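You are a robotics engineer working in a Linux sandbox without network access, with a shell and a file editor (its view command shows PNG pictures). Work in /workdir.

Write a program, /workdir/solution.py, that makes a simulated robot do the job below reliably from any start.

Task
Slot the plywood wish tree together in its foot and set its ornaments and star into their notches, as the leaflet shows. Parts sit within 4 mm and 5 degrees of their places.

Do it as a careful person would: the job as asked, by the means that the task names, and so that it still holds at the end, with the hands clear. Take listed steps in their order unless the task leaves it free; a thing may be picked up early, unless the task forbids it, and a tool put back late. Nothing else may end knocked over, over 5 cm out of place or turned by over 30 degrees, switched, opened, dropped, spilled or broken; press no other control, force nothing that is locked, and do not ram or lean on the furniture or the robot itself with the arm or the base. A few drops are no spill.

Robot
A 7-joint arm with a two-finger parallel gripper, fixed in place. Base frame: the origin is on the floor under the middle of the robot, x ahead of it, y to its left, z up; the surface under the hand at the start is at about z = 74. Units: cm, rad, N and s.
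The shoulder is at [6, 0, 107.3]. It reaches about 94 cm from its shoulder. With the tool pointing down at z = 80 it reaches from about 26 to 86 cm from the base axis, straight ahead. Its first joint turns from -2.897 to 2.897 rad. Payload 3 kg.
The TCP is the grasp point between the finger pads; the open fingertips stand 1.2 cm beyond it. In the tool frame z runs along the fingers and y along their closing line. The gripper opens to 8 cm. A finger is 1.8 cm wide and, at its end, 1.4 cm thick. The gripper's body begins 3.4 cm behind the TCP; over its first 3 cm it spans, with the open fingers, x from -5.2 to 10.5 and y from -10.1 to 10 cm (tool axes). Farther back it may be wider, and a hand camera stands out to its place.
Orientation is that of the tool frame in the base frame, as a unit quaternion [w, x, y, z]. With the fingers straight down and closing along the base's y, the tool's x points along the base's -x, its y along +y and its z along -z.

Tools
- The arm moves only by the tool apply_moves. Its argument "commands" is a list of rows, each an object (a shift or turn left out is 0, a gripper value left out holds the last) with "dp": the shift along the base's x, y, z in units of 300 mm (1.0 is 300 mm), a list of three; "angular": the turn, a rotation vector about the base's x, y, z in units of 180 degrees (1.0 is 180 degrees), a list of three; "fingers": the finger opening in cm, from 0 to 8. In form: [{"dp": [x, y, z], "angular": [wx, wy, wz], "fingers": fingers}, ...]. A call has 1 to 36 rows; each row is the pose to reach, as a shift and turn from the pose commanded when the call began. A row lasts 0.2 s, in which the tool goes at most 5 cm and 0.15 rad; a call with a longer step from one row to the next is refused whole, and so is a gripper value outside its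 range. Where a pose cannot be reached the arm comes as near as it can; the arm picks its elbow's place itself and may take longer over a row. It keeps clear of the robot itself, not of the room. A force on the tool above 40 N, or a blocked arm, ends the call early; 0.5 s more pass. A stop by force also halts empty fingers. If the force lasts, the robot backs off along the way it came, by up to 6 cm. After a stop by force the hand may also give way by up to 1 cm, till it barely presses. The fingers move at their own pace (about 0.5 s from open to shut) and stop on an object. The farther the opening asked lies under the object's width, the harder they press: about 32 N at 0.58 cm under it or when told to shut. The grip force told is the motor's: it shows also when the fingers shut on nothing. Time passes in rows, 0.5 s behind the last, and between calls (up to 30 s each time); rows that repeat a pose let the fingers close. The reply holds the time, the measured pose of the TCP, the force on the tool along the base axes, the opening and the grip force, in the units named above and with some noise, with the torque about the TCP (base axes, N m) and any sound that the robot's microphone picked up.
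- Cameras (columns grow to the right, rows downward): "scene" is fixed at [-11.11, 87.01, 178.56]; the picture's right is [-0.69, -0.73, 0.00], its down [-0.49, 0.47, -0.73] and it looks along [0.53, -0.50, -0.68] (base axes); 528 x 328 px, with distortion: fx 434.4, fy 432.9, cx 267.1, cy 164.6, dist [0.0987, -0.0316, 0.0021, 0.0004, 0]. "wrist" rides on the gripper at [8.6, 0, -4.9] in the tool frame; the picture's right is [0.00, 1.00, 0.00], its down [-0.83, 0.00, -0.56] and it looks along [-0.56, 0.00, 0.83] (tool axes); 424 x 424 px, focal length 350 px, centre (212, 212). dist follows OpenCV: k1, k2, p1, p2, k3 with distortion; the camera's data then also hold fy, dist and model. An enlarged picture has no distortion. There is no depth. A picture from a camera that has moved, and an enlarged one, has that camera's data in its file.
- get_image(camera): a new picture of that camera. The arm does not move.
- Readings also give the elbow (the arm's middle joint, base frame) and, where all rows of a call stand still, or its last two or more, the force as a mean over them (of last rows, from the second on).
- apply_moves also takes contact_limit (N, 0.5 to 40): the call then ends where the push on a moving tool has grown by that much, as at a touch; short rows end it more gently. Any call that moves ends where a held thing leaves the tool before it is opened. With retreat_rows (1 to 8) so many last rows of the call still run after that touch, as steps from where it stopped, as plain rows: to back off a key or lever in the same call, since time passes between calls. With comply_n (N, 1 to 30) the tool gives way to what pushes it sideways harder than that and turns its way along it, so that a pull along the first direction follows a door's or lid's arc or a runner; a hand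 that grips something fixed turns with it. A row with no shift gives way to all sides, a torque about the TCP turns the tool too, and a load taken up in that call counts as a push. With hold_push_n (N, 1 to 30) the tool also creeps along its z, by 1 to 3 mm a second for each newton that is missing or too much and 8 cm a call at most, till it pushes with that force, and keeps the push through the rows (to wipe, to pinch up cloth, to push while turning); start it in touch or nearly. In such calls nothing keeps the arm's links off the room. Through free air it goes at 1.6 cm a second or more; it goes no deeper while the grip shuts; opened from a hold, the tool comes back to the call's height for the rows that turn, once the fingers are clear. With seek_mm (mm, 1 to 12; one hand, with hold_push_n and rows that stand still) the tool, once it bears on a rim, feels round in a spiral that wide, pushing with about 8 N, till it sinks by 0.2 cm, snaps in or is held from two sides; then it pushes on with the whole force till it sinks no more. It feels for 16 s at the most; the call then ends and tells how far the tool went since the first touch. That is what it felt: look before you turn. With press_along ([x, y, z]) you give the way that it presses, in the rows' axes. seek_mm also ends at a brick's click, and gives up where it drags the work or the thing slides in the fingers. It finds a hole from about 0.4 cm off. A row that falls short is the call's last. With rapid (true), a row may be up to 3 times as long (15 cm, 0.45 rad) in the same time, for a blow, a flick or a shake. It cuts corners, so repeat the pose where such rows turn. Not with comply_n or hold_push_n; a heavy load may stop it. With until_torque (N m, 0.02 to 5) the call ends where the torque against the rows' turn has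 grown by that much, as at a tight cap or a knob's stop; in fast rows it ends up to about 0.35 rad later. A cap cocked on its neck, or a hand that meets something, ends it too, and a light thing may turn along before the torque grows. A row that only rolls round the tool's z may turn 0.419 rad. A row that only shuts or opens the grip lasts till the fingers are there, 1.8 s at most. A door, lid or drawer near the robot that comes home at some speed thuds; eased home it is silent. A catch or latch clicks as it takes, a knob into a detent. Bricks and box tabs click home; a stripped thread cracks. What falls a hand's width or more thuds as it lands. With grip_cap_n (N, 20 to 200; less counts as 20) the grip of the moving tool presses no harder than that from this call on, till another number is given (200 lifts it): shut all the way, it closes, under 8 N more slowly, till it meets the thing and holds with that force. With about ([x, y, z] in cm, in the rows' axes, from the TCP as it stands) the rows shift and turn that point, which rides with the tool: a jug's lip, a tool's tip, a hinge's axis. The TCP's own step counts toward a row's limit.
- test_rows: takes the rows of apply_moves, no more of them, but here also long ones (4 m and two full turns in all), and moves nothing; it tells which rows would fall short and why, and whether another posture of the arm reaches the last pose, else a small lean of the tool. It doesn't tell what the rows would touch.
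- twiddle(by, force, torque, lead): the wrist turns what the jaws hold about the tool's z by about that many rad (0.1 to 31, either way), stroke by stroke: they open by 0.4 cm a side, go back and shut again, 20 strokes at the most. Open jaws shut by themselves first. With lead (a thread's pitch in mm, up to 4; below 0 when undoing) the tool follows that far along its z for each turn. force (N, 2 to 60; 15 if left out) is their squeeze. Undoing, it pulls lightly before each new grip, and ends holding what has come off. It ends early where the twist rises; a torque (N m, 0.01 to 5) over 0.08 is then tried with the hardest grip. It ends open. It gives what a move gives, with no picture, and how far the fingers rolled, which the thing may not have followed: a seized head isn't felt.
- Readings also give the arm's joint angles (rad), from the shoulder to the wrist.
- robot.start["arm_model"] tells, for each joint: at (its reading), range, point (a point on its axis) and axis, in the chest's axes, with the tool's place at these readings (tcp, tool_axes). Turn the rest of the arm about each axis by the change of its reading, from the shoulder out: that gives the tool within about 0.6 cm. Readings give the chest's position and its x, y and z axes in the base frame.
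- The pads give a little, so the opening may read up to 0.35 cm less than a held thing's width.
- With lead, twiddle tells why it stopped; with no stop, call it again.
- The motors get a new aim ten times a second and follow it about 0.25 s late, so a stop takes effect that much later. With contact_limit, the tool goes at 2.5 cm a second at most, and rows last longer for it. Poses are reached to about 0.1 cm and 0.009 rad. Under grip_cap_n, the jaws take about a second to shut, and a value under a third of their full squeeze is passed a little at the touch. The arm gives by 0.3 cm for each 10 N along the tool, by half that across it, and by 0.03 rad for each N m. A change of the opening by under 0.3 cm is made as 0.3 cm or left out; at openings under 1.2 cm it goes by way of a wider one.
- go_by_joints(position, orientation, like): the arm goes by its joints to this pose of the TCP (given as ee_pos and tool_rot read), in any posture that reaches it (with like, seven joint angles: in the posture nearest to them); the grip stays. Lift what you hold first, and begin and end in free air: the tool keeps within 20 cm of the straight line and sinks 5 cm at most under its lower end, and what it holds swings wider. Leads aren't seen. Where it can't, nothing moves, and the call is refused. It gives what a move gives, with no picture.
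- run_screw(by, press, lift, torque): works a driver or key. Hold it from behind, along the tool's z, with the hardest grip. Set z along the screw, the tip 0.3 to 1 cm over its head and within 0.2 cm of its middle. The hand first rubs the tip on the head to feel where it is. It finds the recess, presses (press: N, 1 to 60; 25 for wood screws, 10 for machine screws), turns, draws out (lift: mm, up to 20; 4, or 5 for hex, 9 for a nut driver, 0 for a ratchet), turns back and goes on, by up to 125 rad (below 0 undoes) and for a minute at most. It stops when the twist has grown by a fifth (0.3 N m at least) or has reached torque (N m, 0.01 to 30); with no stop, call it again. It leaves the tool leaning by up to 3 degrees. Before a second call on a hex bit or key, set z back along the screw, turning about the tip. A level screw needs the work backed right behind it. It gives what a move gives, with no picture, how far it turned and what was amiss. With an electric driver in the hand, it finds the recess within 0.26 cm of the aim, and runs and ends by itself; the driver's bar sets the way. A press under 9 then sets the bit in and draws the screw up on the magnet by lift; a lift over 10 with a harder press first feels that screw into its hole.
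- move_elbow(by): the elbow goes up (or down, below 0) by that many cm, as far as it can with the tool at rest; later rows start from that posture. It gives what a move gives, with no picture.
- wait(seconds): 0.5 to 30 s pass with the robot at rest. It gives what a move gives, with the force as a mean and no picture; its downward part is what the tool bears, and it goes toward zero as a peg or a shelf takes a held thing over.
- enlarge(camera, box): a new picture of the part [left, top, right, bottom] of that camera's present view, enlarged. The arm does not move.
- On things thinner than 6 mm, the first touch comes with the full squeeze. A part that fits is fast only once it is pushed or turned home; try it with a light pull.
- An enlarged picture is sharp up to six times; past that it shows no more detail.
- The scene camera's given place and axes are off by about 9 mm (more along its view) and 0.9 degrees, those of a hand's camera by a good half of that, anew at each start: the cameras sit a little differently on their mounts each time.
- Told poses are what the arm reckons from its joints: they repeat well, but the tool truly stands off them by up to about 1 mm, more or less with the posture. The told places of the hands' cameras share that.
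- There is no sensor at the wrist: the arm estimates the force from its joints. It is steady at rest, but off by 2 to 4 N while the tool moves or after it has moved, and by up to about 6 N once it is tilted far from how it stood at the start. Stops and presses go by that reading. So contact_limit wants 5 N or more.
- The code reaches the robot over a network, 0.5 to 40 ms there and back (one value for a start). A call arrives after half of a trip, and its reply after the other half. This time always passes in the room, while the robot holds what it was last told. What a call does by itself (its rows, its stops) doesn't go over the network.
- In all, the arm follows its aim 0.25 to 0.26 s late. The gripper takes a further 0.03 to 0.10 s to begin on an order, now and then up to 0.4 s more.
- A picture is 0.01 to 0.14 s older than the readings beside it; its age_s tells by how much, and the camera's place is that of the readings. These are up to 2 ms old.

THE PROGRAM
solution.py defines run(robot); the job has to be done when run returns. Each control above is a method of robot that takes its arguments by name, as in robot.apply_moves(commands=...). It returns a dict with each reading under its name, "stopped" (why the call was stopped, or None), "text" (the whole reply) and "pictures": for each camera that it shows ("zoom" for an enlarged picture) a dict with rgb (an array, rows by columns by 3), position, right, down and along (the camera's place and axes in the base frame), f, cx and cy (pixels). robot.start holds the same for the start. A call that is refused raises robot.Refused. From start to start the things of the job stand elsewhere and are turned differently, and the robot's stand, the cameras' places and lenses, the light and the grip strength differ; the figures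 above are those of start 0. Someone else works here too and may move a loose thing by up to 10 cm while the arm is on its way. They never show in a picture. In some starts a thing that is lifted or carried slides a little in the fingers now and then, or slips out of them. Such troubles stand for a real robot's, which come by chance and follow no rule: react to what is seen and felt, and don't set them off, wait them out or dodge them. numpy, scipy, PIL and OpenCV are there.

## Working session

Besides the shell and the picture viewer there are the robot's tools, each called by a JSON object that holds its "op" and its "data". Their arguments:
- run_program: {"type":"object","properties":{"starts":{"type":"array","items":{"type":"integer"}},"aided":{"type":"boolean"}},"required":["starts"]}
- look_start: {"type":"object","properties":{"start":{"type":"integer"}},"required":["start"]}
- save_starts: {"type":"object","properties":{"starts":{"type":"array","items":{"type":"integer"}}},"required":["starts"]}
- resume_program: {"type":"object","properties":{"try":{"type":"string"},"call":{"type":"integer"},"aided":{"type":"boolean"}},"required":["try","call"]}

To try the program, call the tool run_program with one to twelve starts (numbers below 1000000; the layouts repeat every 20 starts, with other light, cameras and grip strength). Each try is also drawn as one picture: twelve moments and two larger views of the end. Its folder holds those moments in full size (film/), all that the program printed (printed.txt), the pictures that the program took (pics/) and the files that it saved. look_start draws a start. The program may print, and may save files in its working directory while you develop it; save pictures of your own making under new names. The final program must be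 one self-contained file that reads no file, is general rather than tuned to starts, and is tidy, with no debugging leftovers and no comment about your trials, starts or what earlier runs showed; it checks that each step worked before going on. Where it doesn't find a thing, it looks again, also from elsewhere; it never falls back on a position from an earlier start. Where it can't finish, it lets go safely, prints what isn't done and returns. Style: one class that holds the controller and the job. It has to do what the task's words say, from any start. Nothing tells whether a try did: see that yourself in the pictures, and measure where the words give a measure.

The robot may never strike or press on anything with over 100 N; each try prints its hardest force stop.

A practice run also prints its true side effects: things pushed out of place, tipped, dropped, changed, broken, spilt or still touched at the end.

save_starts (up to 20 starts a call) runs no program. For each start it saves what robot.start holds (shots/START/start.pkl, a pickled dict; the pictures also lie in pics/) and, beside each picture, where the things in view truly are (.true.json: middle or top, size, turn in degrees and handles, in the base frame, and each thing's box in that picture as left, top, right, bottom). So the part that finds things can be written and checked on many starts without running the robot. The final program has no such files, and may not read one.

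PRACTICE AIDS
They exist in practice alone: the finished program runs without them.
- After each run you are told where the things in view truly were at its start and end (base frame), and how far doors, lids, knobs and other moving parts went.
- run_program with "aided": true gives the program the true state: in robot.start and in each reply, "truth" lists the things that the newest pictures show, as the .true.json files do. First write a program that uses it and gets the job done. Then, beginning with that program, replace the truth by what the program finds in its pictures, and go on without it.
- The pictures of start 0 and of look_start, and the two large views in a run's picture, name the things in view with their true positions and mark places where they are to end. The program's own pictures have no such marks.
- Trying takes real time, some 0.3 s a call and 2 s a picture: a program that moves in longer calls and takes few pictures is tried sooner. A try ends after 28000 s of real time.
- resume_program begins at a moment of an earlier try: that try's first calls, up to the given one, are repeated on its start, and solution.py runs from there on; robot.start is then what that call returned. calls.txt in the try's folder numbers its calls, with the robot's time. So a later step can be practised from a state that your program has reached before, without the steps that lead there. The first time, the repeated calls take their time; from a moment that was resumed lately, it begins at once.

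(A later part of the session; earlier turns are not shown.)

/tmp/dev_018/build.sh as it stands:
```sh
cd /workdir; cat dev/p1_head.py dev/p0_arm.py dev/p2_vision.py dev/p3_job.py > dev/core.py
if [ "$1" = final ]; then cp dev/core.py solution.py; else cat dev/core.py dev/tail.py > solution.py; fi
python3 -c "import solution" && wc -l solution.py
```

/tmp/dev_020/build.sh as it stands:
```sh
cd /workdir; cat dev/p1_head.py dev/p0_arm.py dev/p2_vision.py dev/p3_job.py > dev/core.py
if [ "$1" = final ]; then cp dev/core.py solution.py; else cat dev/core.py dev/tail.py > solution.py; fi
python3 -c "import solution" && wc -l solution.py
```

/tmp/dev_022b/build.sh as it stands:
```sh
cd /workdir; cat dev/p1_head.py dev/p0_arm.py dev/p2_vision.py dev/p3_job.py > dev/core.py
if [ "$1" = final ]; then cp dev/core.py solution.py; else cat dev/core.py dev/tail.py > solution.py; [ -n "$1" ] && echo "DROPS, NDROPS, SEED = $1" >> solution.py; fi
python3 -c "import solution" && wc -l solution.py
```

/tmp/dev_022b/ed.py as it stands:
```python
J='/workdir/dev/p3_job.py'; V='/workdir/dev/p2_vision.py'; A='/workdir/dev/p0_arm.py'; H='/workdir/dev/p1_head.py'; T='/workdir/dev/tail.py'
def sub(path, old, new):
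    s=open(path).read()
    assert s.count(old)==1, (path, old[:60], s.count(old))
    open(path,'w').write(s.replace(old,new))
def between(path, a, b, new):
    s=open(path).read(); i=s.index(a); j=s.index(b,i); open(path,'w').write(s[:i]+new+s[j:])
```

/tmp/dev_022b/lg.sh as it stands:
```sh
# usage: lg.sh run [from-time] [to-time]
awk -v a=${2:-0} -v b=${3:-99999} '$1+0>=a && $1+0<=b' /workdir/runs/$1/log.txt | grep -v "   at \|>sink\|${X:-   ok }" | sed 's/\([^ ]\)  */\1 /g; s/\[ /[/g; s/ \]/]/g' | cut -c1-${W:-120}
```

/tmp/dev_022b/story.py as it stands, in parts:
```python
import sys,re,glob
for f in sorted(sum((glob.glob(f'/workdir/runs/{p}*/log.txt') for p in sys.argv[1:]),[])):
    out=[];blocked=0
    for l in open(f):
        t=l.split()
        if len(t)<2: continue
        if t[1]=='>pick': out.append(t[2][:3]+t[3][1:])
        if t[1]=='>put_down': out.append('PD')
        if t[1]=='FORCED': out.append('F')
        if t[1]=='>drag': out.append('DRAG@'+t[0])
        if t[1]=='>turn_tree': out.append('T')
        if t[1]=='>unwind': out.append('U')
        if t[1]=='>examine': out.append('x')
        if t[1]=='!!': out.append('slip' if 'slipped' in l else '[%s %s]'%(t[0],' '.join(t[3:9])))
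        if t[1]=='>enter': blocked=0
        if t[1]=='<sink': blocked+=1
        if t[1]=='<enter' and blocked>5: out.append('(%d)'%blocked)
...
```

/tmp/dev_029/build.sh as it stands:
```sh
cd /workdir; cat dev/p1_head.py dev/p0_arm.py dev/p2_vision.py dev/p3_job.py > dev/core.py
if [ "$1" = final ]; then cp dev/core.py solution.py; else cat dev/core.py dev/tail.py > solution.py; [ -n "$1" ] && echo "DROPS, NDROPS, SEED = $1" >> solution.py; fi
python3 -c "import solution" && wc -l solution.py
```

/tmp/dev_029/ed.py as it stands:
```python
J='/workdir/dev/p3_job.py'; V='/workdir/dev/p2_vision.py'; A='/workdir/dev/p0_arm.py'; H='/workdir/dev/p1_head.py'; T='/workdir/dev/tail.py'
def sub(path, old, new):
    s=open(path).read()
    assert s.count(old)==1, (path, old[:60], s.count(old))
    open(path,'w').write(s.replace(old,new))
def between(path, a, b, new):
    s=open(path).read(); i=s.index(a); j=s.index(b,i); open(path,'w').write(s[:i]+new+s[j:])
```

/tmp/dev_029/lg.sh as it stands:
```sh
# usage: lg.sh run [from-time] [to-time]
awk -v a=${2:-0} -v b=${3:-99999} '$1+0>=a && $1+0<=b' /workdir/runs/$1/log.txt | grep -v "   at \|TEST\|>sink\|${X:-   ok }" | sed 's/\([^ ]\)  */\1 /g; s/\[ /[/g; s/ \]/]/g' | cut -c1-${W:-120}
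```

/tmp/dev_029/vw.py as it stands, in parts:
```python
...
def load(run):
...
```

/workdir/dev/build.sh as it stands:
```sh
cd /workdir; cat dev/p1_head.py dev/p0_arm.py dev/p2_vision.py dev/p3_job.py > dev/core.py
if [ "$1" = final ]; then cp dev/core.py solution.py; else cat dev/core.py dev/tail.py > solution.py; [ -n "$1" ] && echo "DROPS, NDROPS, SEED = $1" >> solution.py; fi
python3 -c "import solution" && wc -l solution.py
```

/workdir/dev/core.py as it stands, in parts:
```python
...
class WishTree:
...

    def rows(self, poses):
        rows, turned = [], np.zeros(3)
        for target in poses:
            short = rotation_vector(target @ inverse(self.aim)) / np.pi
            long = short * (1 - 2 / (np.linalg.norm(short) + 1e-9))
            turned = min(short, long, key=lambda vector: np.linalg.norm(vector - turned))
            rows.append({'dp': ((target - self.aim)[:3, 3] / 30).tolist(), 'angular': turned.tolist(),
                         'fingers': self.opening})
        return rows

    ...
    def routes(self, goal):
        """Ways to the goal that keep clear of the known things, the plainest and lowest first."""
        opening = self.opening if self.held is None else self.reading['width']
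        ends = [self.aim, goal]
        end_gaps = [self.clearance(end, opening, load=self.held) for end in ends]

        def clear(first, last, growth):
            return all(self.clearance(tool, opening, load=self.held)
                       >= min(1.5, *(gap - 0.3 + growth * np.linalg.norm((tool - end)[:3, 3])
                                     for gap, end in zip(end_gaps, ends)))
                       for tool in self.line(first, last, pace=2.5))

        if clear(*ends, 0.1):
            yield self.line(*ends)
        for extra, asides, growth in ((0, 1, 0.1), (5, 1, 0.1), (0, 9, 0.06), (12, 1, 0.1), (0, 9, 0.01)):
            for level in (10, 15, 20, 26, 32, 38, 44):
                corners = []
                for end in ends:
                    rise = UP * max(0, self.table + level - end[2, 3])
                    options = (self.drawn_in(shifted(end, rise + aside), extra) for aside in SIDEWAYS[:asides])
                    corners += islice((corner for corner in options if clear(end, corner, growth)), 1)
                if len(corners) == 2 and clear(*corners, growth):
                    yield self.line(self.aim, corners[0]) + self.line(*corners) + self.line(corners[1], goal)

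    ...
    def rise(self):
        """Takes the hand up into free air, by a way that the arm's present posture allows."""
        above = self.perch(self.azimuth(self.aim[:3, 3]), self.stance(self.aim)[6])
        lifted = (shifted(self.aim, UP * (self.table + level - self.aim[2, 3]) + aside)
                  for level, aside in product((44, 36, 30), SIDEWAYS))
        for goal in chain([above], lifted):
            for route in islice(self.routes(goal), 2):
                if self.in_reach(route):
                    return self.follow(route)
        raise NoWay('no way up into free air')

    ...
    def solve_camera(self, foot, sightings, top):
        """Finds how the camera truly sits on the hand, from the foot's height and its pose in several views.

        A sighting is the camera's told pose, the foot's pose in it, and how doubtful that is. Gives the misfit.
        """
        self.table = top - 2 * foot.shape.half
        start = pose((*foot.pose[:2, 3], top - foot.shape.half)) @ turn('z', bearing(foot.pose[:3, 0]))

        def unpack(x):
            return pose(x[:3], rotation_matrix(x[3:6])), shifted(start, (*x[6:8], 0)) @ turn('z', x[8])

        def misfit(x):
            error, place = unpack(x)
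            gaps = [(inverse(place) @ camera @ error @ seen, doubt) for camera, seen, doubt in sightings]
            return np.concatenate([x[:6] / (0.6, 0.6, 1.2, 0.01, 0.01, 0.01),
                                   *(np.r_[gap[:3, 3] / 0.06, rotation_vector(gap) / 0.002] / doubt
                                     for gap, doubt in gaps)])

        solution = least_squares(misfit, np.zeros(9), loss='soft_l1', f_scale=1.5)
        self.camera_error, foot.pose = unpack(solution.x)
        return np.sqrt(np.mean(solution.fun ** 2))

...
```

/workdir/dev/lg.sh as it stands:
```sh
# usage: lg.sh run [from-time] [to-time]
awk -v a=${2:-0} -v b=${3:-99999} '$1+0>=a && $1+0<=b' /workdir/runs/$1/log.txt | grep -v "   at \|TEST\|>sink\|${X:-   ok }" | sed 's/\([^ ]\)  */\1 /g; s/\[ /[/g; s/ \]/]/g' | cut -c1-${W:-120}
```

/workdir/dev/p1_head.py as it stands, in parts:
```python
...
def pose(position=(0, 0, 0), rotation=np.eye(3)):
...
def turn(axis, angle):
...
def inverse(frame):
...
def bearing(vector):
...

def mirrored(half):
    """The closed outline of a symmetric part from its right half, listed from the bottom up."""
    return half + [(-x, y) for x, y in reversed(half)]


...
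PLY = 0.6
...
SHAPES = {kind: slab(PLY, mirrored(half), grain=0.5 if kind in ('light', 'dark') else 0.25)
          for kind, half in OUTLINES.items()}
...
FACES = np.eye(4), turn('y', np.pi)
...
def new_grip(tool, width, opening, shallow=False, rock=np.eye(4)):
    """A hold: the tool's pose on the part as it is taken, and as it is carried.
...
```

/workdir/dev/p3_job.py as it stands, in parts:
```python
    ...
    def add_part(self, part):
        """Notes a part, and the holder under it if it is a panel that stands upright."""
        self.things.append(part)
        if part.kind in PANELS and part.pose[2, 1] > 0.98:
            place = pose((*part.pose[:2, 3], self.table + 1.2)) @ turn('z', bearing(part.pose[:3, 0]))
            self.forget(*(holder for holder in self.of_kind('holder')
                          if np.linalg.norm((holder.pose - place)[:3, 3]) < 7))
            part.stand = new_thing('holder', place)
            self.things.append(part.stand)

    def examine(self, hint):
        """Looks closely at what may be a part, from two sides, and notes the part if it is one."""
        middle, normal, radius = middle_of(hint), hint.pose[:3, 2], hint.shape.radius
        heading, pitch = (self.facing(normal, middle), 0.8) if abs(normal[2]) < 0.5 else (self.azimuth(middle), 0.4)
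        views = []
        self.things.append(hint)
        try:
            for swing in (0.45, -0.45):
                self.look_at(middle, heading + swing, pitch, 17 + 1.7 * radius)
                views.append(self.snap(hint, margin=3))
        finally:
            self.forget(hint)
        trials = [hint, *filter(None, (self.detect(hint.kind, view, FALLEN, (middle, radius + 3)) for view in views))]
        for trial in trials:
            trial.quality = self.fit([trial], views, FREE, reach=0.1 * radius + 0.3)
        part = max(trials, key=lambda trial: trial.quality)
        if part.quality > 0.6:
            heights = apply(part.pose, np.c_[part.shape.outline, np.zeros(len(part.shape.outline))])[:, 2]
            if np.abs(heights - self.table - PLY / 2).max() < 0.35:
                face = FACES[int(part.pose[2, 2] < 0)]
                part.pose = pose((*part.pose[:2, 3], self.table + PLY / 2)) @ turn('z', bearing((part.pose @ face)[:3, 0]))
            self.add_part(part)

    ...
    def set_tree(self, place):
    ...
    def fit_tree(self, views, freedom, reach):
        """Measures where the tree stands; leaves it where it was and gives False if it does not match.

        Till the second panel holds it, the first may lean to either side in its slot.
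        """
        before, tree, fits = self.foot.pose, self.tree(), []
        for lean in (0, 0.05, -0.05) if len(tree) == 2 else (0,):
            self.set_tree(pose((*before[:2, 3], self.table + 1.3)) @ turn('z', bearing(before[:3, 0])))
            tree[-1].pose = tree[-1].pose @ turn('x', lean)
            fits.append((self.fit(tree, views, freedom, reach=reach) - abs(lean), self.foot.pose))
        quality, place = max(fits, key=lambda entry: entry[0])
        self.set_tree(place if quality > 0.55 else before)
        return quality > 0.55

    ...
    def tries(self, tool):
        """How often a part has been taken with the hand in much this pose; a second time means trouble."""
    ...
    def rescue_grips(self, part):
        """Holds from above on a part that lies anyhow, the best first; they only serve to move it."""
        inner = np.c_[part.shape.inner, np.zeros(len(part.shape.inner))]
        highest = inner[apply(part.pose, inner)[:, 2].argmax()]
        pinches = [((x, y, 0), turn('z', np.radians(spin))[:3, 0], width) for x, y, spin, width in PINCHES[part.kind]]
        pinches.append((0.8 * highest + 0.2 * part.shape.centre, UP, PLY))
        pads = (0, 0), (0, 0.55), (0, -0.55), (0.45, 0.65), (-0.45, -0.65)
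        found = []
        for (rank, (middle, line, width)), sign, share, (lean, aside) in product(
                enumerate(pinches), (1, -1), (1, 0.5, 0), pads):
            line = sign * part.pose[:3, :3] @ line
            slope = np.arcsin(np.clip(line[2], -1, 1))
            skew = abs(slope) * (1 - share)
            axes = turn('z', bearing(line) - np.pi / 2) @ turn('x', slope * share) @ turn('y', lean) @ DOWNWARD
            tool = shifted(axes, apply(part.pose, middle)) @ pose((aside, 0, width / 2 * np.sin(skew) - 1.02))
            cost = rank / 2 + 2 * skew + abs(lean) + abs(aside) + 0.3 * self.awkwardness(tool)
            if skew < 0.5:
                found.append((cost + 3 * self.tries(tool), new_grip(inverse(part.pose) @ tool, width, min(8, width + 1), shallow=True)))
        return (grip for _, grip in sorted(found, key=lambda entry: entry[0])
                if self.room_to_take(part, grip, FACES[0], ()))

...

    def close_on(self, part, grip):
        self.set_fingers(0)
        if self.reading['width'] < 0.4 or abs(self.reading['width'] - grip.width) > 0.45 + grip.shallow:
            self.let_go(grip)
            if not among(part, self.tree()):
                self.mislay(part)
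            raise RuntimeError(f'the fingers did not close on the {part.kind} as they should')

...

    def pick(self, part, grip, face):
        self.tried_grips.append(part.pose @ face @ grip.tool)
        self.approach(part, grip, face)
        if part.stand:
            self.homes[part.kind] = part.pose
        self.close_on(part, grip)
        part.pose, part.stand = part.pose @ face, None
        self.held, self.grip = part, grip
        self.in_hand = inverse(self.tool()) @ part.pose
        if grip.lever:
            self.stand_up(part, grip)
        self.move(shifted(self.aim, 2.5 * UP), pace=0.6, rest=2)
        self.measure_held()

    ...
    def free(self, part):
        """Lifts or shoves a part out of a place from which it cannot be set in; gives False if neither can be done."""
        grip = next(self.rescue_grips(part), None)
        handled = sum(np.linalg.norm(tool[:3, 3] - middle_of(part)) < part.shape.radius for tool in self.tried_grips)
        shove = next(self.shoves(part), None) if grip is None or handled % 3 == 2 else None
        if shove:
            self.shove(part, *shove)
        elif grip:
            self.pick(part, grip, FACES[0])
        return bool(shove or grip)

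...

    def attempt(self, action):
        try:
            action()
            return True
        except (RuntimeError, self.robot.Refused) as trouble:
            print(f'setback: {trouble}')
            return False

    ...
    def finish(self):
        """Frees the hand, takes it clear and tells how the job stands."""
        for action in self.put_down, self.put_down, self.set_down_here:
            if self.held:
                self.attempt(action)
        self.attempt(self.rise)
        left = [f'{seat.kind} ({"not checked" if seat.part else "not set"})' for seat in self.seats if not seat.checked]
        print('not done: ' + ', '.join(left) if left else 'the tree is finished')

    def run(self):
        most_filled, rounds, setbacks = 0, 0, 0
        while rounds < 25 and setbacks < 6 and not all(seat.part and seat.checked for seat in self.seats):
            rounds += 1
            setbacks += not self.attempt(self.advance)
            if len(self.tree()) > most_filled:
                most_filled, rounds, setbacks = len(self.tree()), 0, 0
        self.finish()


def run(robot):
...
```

{"op": "run_program", "data": {"starts": [123,121,125]}}

```text
start 123: the program ran to its end; ended at 338 s after 252 calls; force stops 0; side effects: none; picture: runs/033_start123/film.png
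truly, at the start (base frame, cm): tree foot middle [70.3, 11.6, 75.3], turned -179.0 degrees; light green tree panel middle [65.8, 37.7, 83.1], turned -87.0 degrees; dark green tree panel middle [66.6, -11.5, 84.9], turned -93.0 degrees; ball ornament middle [55.8, 47.7, 76.9], turned -120.0 degrees; bell ornament middle [52.5, 42.0, 76.9], turned -120.0 degrees; parcel ornament middle [49.2, 36.3, 76.9], turned -120.0 degrees; parcel ornament middle [53.1, 18.6, 76.9], turned -101.0 degrees; star ornament middle [51.8, 12.1, 77.4], turned -101.0 degrees; ball ornament middle [50.5, 5.6, 76.9], turned -101.0 degrees; bell ornament middle [49.2, -0.8, 76.9], turned -101.0 degrees; ornament holder middle [52.5, 42.0, 74.8], turned -120.0 degrees; ornament holder middle [51.2, 8.9, 74.8], turned -101.0 degrees; panel holder middle [65.8, 37.7, 75.2], turned -87.0 degrees
truly, at the end (base frame, cm): tree foot middle [70.3, 11.6, 75.3], turned -179.0 degrees; light green tree panel middle [70.3, 11.6, 83.3], turned 1.0 degrees; dark green tree panel middle [70.2, 11.6, 85.1], turned -89.0 degrees; ball ornament middle [55.8, 47.7, 76.9], turned -120.0 degrees; bell ornament middle [52.5, 42.0, 76.9], turned -120.0 degrees; parcel ornament middle [49.2, 36.3, 76.9], turned -120.0 degrees; parcel ornament middle [53.1, 18.6, 76.9], turned -101.0 degrees; star ornament middle [51.8, 12.1, 77.4], turned -101.0 degrees; ball ornament middle [50.5, 5.6, 76.9], turned -101.0 degrees; bell ornament middle [49.2, -0.8, 76.9], turned -101.0 degrees; ornament holder middle [51.2, 8.9, 74.8], turned -101.0 degrees
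setback: the light slipped out of the fingers
the tree is finished
filled li da

start 121: the program ran to its end; ended at 308 s after 230 calls; force stops 0; side effects: none; picture: runs/033_start121/film.png
truly, at the start (base frame, cm): tree foot middle [52.7, 23.5, 75.3], turned 82.0 degrees; light green tree panel middle [72.8, 51.0, 83.1], turned -116.0 degrees; dark green tree panel middle [65.9, 8.3, 84.9], turned -88.0 degrees; ball ornament middle [59.7, 56.3, 76.9], turned -94.0 degrees; bell ornament middle [59.3, 49.8, 76.9], turned -94.0 degrees; parcel ornament middle [58.9, 43.2, 76.9], turned -94.0 degrees; parcel ornament middle [55.1, 9.3, 76.9], turned -99.0 degrees; star ornament middle [54.1, 2.8, 77.4], turned -99.0 degrees; ball ornament middle [53.0, -3.8, 76.9], turned -99.0 degrees; bell ornament middle [52.0, -10.3, 76.9], turned -99.0 degrees; ornament holder middle [53.6, -0.5, 74.8], turned -99.0 degrees; panel holder middle [65.9, 8.3, 75.2], turned -88.0 degrees
truly, at the end (base frame, cm): tree foot middle [52.7, 23.5, 75.3], turned 82.0 degrees; light green tree panel middle [52.7, 23.5, 83.3], turned -98.0 degrees; dark green tree panel middle [52.8, 23.5, 85.1], turned -8.0 degrees; ball ornament middle [59.7, 56.3, 76.9], turned -94.0 degrees; bell ornament middle [59.3, 49.8, 76.9], turned -94.0 degrees; parcel ornament middle [58.9, 43.2, 76.9], turned -94.0 degrees; parcel ornament middle [55.1, 9.3, 76.9], turned -99.0 degrees; star ornament middle [54.1, 2.8, 77.4], turned -99.0 degrees; ball ornament middle [53.0, -3.8, 76.9], turned -99.0 degrees; bell ornament middle [52.0, -10.3, 76.9], turned -99.0 degrees; ornament holder middle [53.6, -0.5, 74.8], turned -99.0 degrees
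setback: the light slipped out of the fingers
setback: the light slipped out of the fingers
the tree is finished
filled li da

start 125: the program ran to its end; ended at 428 s after 323 calls; force stops 1, the hardest at 47 N; side effects: none; picture: runs/033_start125/film.png
truly, at the start (base frame, cm): tree foot middle [71.7, 12.2, 75.3], turned 150.0 degrees; light green tree panel middle [72.1, 40.8, 83.1], turned -101.0 degrees; dark green tree panel middle [69.9, -17.5, 84.9], turned -124.0 degrees; ball ornament middle [51.1, 36.5, 76.9], turned -97.0 degrees; bell ornament middle [50.3, 29.9, 76.9], turned -97.0 degrees; parcel ornament middle [49.4, 23.4, 76.9], turned -97.0 degrees; parcel ornament middle [51.5, 11.8, 76.9], turned -88.0 degrees; star ornament middle [51.7, 5.2, 77.4], turned -88.0 degrees; ball ornament middle [51.9, -1.4, 76.9], turned -88.0 degrees; bell ornament middle [52.2, -8.0, 76.9], turned -88.0 degrees; ornament holder middle [51.8, 1.9, 74.8], turned -88.0 degrees
truly, at the end (base frame, cm): tree foot middle [71.7, 12.2, 75.3], turned 150.0 degrees; light green tree panel middle [71.7, 12.2, 83.3], turned -30.0 degrees; dark green tree panel middle [71.7, 12.2, 85.1], turned 60.0 degrees; ball ornament middle [51.1, 36.5, 76.9], turned -97.0 degrees; bell ornament middle [50.3, 29.9, 76.9], turned -97.0 degrees; parcel ornament middle [49.4, 23.4, 76.9], turned -97.0 degrees; parcel ornament middle [51.5, 11.8, 76.9], turned -89.0 degrees; star ornament middle [51.7, 5.2, 77.4], turned -88.0 degrees; ball ornament middle [51.9, -1.4, 76.9], turned -88.0 degrees; bell ornament middle [52.1, -8.3, 76.9], turned -88.0 degrees
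setback: the dark slipped out of the fingers
setback: stopped in row 4: the force on the tool passed its limit at 47 N (the readings are from after the stop); the commanded pose is now the measured one
setback: the dark slipped out of the fingers
the tree is finished
filled li da
```

```bash
cd /workdir && python3 dev/story.py 033 | cut -c1-400; W=130 sh dev/lg.sh 033_start121 110 240 | grep -v "detect\|rack\|holder\|search\|examine" | head -30;  W=130 sh dev/lg.sh 033_start125 140 360 | grep -v "detect\|rack\|holder\|search\|examine" | head -40
```

```text
121 lig7.5/28 slip x lig7.5/36 F slip x lig7.5/90 OK| dar2.2/-0 OK|
123 lig7.5/10 F slip x lig2.9/90 PD x lig7.5/90 OK| dar2.2/-0 OK|
125 lig7.5/10 U OK| dar2.2/-0 F slip x dar2.2/92 [194 stopped in row 4: the force] dar5.2/92 PD x dar2.2/90 slip x dar2.2/90 OK|
 113 >pick light w7.5/36 
 126 >insert light
 137 FORCED DROP light [54.62 26.04 93.17]
 139 !! insert the light slipped out of the fingers
 144 fit light v25 0.04 [51.12 23.03 74.91] d0.58 r9.2
 144 fit light v25 0.08 [52.35 23.14 76.58] d0.37 r11.5
 144 fit light v25 0.05 [54.71 21.42 79.21] d1.95 r22.4
 159 >pick light w7.5/90 
 194 fit light v30 0.96 [54.53 25.15 79.18] d0.35 r2.5
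 194 >insert light
 206 >enter light 2.90 0.00
 220 <sink x -0.03 z -0.02 yaw 0.000 h 0.07 aim [0. 0.]
 220 <enter 0.07
 225 >check_seat light
 228 fit foot+ v35 0.57 [52.38 23.8 75.58] d0.49 r0.3
 228 fit foot+ v35 0.69 [52.57 23.6 75.37] d0.15 r0.2
 228 >pick dark w2.2/-0 
 140 >check_seat light
 143 fit foot+ v30 0.54 [71.46 11.75 75.83] d0.63 r0.2
 143 fit foot+ v30 0.64 [71.58 12.37 74.91] d0.51 r0.2
 143 >pick dark w2.2/-0 
 159 >insert dark
 161 FORCED DROP dark [69.91 -15.58 112.07]
 163 !! insert the dark slipped out of the fingers
 174 >find_tree
 184 fit foot+ v38 0.48 [71.84 12.47 75.2] d0.50 r0.5
 184 fit foot+ v38 0.64 [72.16 12.05 74.81] d0.82 r0.9
 184 fit foot+ v38 0.53 [71.57 12.11 75.29] d0.04 r0.1
 184 fit foot+ v38 0.56 [71.58 12.1 75.27] d0.05 r0.1
 184 >check_seat light
 186 fit foot+ v39 0.48 [71.85 12.58 75.28] d0.56 r0.1
 186 fit foot+ v39 0.52 [72.09 12.11 74.81] d0.74 r0.4
 186 >pick dark w2.2/92 
 194 !! pick stopped in row 4: the force on the tool passed its limit at 47 N (the readings are from after the stop); the commande
 194 >pick dark w5.2/92 
 209 >put_down
 222 <sink x 0.02 z 0.40 yaw -0.008 h 0.03 aim [9.36 37.02]
 238 >pick dark w2.2/90 
 278 fit dark v48 0.94 [61.16 -24.71 76.44] d0.28 r1.9
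 278 >insert dark
 283 !! insert the dark slipped out of the fingers
 302 >find_tree
 310 fit foot+ v53 0.49 [71.84 12.5 75.21] d0.51 r0.5
 310 fit foot+ v53 0.63 [72.16 12.07 74.82] d0.79 r0.9
 310 fit foot+ v53 0.52 [71.56 12.13 75.3] d0.03 r0.1
 310 fit foot+ v53 0.56 [71.57 12.12 75.29] d0.04 r0.1
 310 >check_seat light
 312 fit foot+ v54 0.47 [71.85 12.55 75.28] d0.53 r0.2
 312 fit foot+ v54 0.51 [72.1 12.08 74.81] d0.76 r0.4
 312 >pick dark w2.2/90 
 347 fit dark v57 0.95 [56.17 -22.51 76.47] d0.40 r1.5
 347 >insert dark
```

```bash
cd /workdir && awk '$1>=184 && $1<=200' runs/033_start125/log.txt | grep -v TEST | cut -c1-170; python3 dev/vw.py x 033_start125:36 033_start125:37 033_start125:48 033_start125:57
```

```text
 184     at [57.46  8.44 99.72] e [-0.   -0.06 -0.  ] [0 2 0] F [-0.1, 0.4, 2.1] w 8.0 q [-0.04 -0.09  0.2   2.48  0.1   0.45 -0.17] 
 184     ok foot+ v38 0.97 [71.54 12.1  75.31] d0.02 r0.2
 184   fit foot+ v38 0.48 [71.84 12.47 75.2 ] d0.50 r0.5
 184   fit foot+ v38 0.64 [72.16 12.05 74.81] d0.82 r0.9
 184     ok foot+ v38 0.97 [71.54 12.11 75.31] d0.00 r0.2
 184   fit foot+ v38 0.53 [71.57 12.11 75.29] d0.04 r0.1
 184   fit foot+ v38 0.56 [71.58 12.1  75.27] d0.05 r0.1
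 184  >check_seat light
 186     at [ 58.43   6.82 100.37] e [-0.01 -0.01 -0.02] [-7  3 -2] F [-1.1, 0.4, 0.7] w 8.0 
 186     ok foot+ v39 0.98 [71.55 12.12 75.33] d0.02 r0.2
 186   fit foot+ v39 0.48 [71.85 12.58 75.28] d0.56 r0.1
 186   fit foot+ v39 0.52 [72.09 12.11 74.81] d0.74 r0.4
 186     ok light v40 0.97 [71.48 12.13 75.07] d0.08 r0.2
 186  >pick dark w2.2/92 
 192     at [53.77 -6.41 81.16] e [ 0.01  0.04 -0.03] [6 2 0] F [0.3, 0.0, 1.3] w 3.24 q [-0.09  0.32 -0.04  2.45  0.05  0.37  0.43] 
 192     ok dark v41 0.92 [ 69.47 -17.32  76.96] d0.04 r0.2
 193     at [53.85 -6.4  80.41] e [0.13 0.04 0.26] [2 3 0] F [0.4, 2.2, 8.8] w 3.2 
 194     at [54.17 -6.45 80.37] e [ 0.45 -0.01  2.02] [-13  11   1] F [-0.1, 0.0, 2.6] w 3.24 stopped in row 4: the force on the tool passed its limit at 47 N (the readin
 194   !! pick stopped in row 4: the force on the tool passed its limit at 47 N (the readings are from after the stop); the commanded pose is now the measured one
 194  >pick dark w5.2/92 
 196     at [ 67.81 -16.11  81.83] e [ 0.04  0.06 -0.03] [ 8 -3  3] F [0.1, -1.1, 1.0] w 6.24 q [-0.2   0.63 -0.06  1.86  0.07  0.65  0.29] 
 196     ok dark v42 1.00 [ 69.56 -17.44  76.94] d0.14 r0.4
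 198     at [ 67.86 -16.25  80.78] e [-0.02  0.02 -0.07] [ 9 -4  0] F [0.8, -1.2, 2.2] w 6.24 
 199     at [ 67.88 -16.23  78.99] e [-0.    0.03 -0.06] [ 9 -2  0] F [0.5, -1.2, 2.7] w 6.24 
```

View /workdir/dev/m.png

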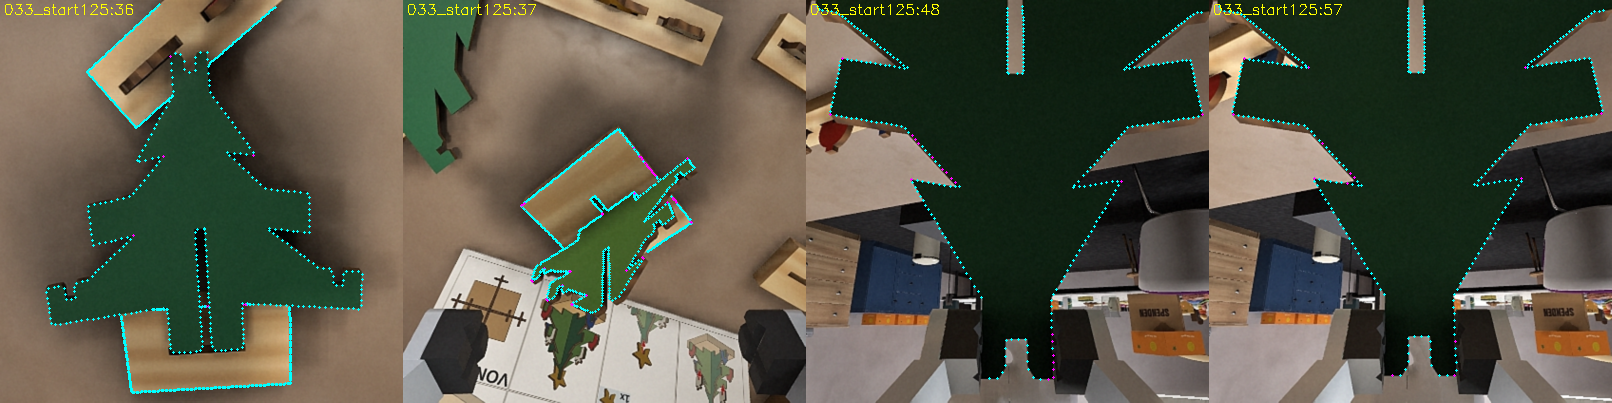

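```bash
cd /workdir && sh dev/build.sh final && awk 'length>118 {print FILENAME":"FNR": "length}' dev/p*.py; python3 -m pyflakes solution.py 2>&1 | head; python3 - <<'E'
import re,ast
s=open('/workdir/solution.py').read()
t=ast.parse(s)
names=[n.name for n in ast.walk(t) if isinstance(n,ast.FunctionDef)]+[x.id for n in t.body if isinstance(n,ast.Assign) for tg in n.targets for x in ast.walk(tg) if isinstance(x,ast.Name)]
for n in names:
    c=len(re.findall(r'\b'+n+r'\b',s))
    if c<2: print('unused',n)
for a in set(re.findall(r'self\.(\w+)',s)):
    if len(re.findall(r'self\.'+a+r'\b',s))<2 and a not in names: print('attr',a)
print([ (n.name,n.end_lineno-n.lineno) for n in ast.walk(t) if isinstance(n,ast.FunctionDef) and n.end_lineno-n.lineno>32])
print([n.name for n in ast.walk(t) if isinstance(n,ast.FunctionDef) and not ast.get_docstring(n) and n.end_lineno-n.lineno>4])
E
```

```text
1779 solution.py
dev/p3_job.py:169: 123
dev/p3_job.py:487: 136
dev/p3_job.py:720: 119
dev/p3_job.py:932: 120
python3.13: No module named pyflakes
unused __init__
[('find_edges', 64), ('fit', 35), ('guess_poses', 57)]
['__init__', 'rows', 'close_on', 'pick', 'attempt', 'run', 'misfit', 'place', 'merit']
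```

```bash
cd /workdir && cat > /tmp/e.py <<'E'
from ed import *
sub(J,"""                face = FACES[int(part.pose[2, 2] < 0)]
                part.pose = pose((*part.pose[:2, 3], self.table + PLY / 2)) @ turn('z', bearing((part.pose @ face)[:3, 0]))
""","""                part.pose = level(part.pose @ FACES[int(part.pose[2, 2] < 0)], self.table + PLY / 2)
""")
sub(J,"""            place = pose((*part.pose[:2, 3], self.table + 1.2)) @ turn('z', bearing(part.pose[:3, 0]))
""","""            place = level(part.pose, self.table + SHAPES['holder'].half)
""")
sub(J,"""self.set_tree(pose((*before[:2, 3], self.table + 1.3)) @ turn('z', bearing(before[:3, 0])))""","""self.set_tree(level(before, self.table + self.foot.shape.half))""")
sub(V,"""pose((*foot.pose[:2, 3], top - foot.shape.half)) @ turn('z', bearing(foot.pose[:3, 0]))""","""level(foot.pose, top - foot.shape.half)""")
sub(H,"""def mirrored(half):""",'''def level(frame, height):
    """The frame's place and heading, at this height and with its z straight up."""
    return pose((*frame[:2, 3], height)) @ turn('z', bearing(frame[:3, 0]))


def mirrored(half):''')
sub(A,"""            for level in (10, 15, 20, 26, 32, 38, 44):""","""            for height in (10, 15, 20, 26, 32, 38, 44):""")
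sub(A,"self.table + level - end[2, 3]","self.table + height - end[2, 3]")
sub(A,"""(self.table + level - self.aim[2, 3]) + aside)
                  for level, aside""","""(self.table + height - self.aim[2, 3]) + aside)
                  for height, aside""")
sub(J,"""                found.append((cost + 3 * self.tries(tool), new_grip(inverse(part.pose) @ tool, width, min(8, width + 1), shallow=True)))
""","""                grip = new_grip(inverse(part.pose) @ tool, width, min(8, width + 1), shallow=True)
                found.append((cost + 3 * self.tries(tool), grip))
""")
sub(J,"Lifts or shoves a part out of a place from which it cannot be set in; gives False if neither can be done.","Lifts or shoves a part out of a place from which it cannot be set in; gives False if it can do neither.")
sub(J,"""        left = [f'{seat.kind} ({"not checked" if seat.part else "not set"})' for seat in self.seats if not seat.checked]
""","""        left = [f'{seat.kind} ({"not checked" if seat.part else "not set"})'
                for seat in self.seats if not seat.checked]
""")
sub(A,"""    def rows(self, poses):
""",'''    def rows(self, poses):
        """The poses as the robot's rows: shifts and turns from the pose last commanded."""
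''')
sub(J,"""    def close_on(self, part, grip):
""",'''    def close_on(self, part, grip):
        """Shuts the fingers, and makes sure that they stop at the part's width."""
''')
sub(J,"""    def pick(self, part, grip, face):
""",'''    def pick(self, part, grip, face):
        """Takes a part, lifts it and measures how it is held."""
''')
sub(J,"""    def attempt(self, action):
""",'''    def attempt(self, action):
        """Runs the action and gives whether it worked."""
''')
sub(J,"""    def run(self):
""",'''    def run(self):
        """Works on till the tree is finished or one part has failed too often."""
''')
E
PYTHONPATH=dev python3 /tmp/e.py && sh dev/build.sh && awk 'length>120 {print FILENAME":"FNR": "length}' dev/p*.py; grep -n "level" dev/p*.py | cut -c1-140; python3 - <<'E'
import pickle,glob,numpy as np
seen={}
for f in sorted(glob.glob('/workdir/runs/02[0-9]_start*/views.pkl')):
    n=f.split('start')[1].split('/')[0]
    if n in seen: continue
    try: seen[n]=pickle.load(open(f,'rb'))['views'][-1]['tint']
    except Exception: pass
a=np.array([v for v in seen.values() if v is not None]); print(len(a),a.min(0),a.max(0),a.mean(0),a.std(0))
E
```

```text
1869 solution.py
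dev/p1_head.py:62:def level(frame, height):
dev/p2_vision.py:170:        start = level(foot.pose, top - foot.shape.half)
dev/p3_job.py:143:            place = level(part.pose, self.table + SHAPES['holder'].half)
dev/p3_job.py:168:                part.pose = level(part.pose @ FACES[int(part.pose[2, 2] < 0)], self.table + PLY / 2)
dev/p3_job.py:292:            self.set_tree(level(before, self.table + self.foot.shape.half))
30 [0.13585949 0.17080593] [0.2669282  0.27036047] [0.19543041 0.22356921] [0.0258244  0.02384412]
```

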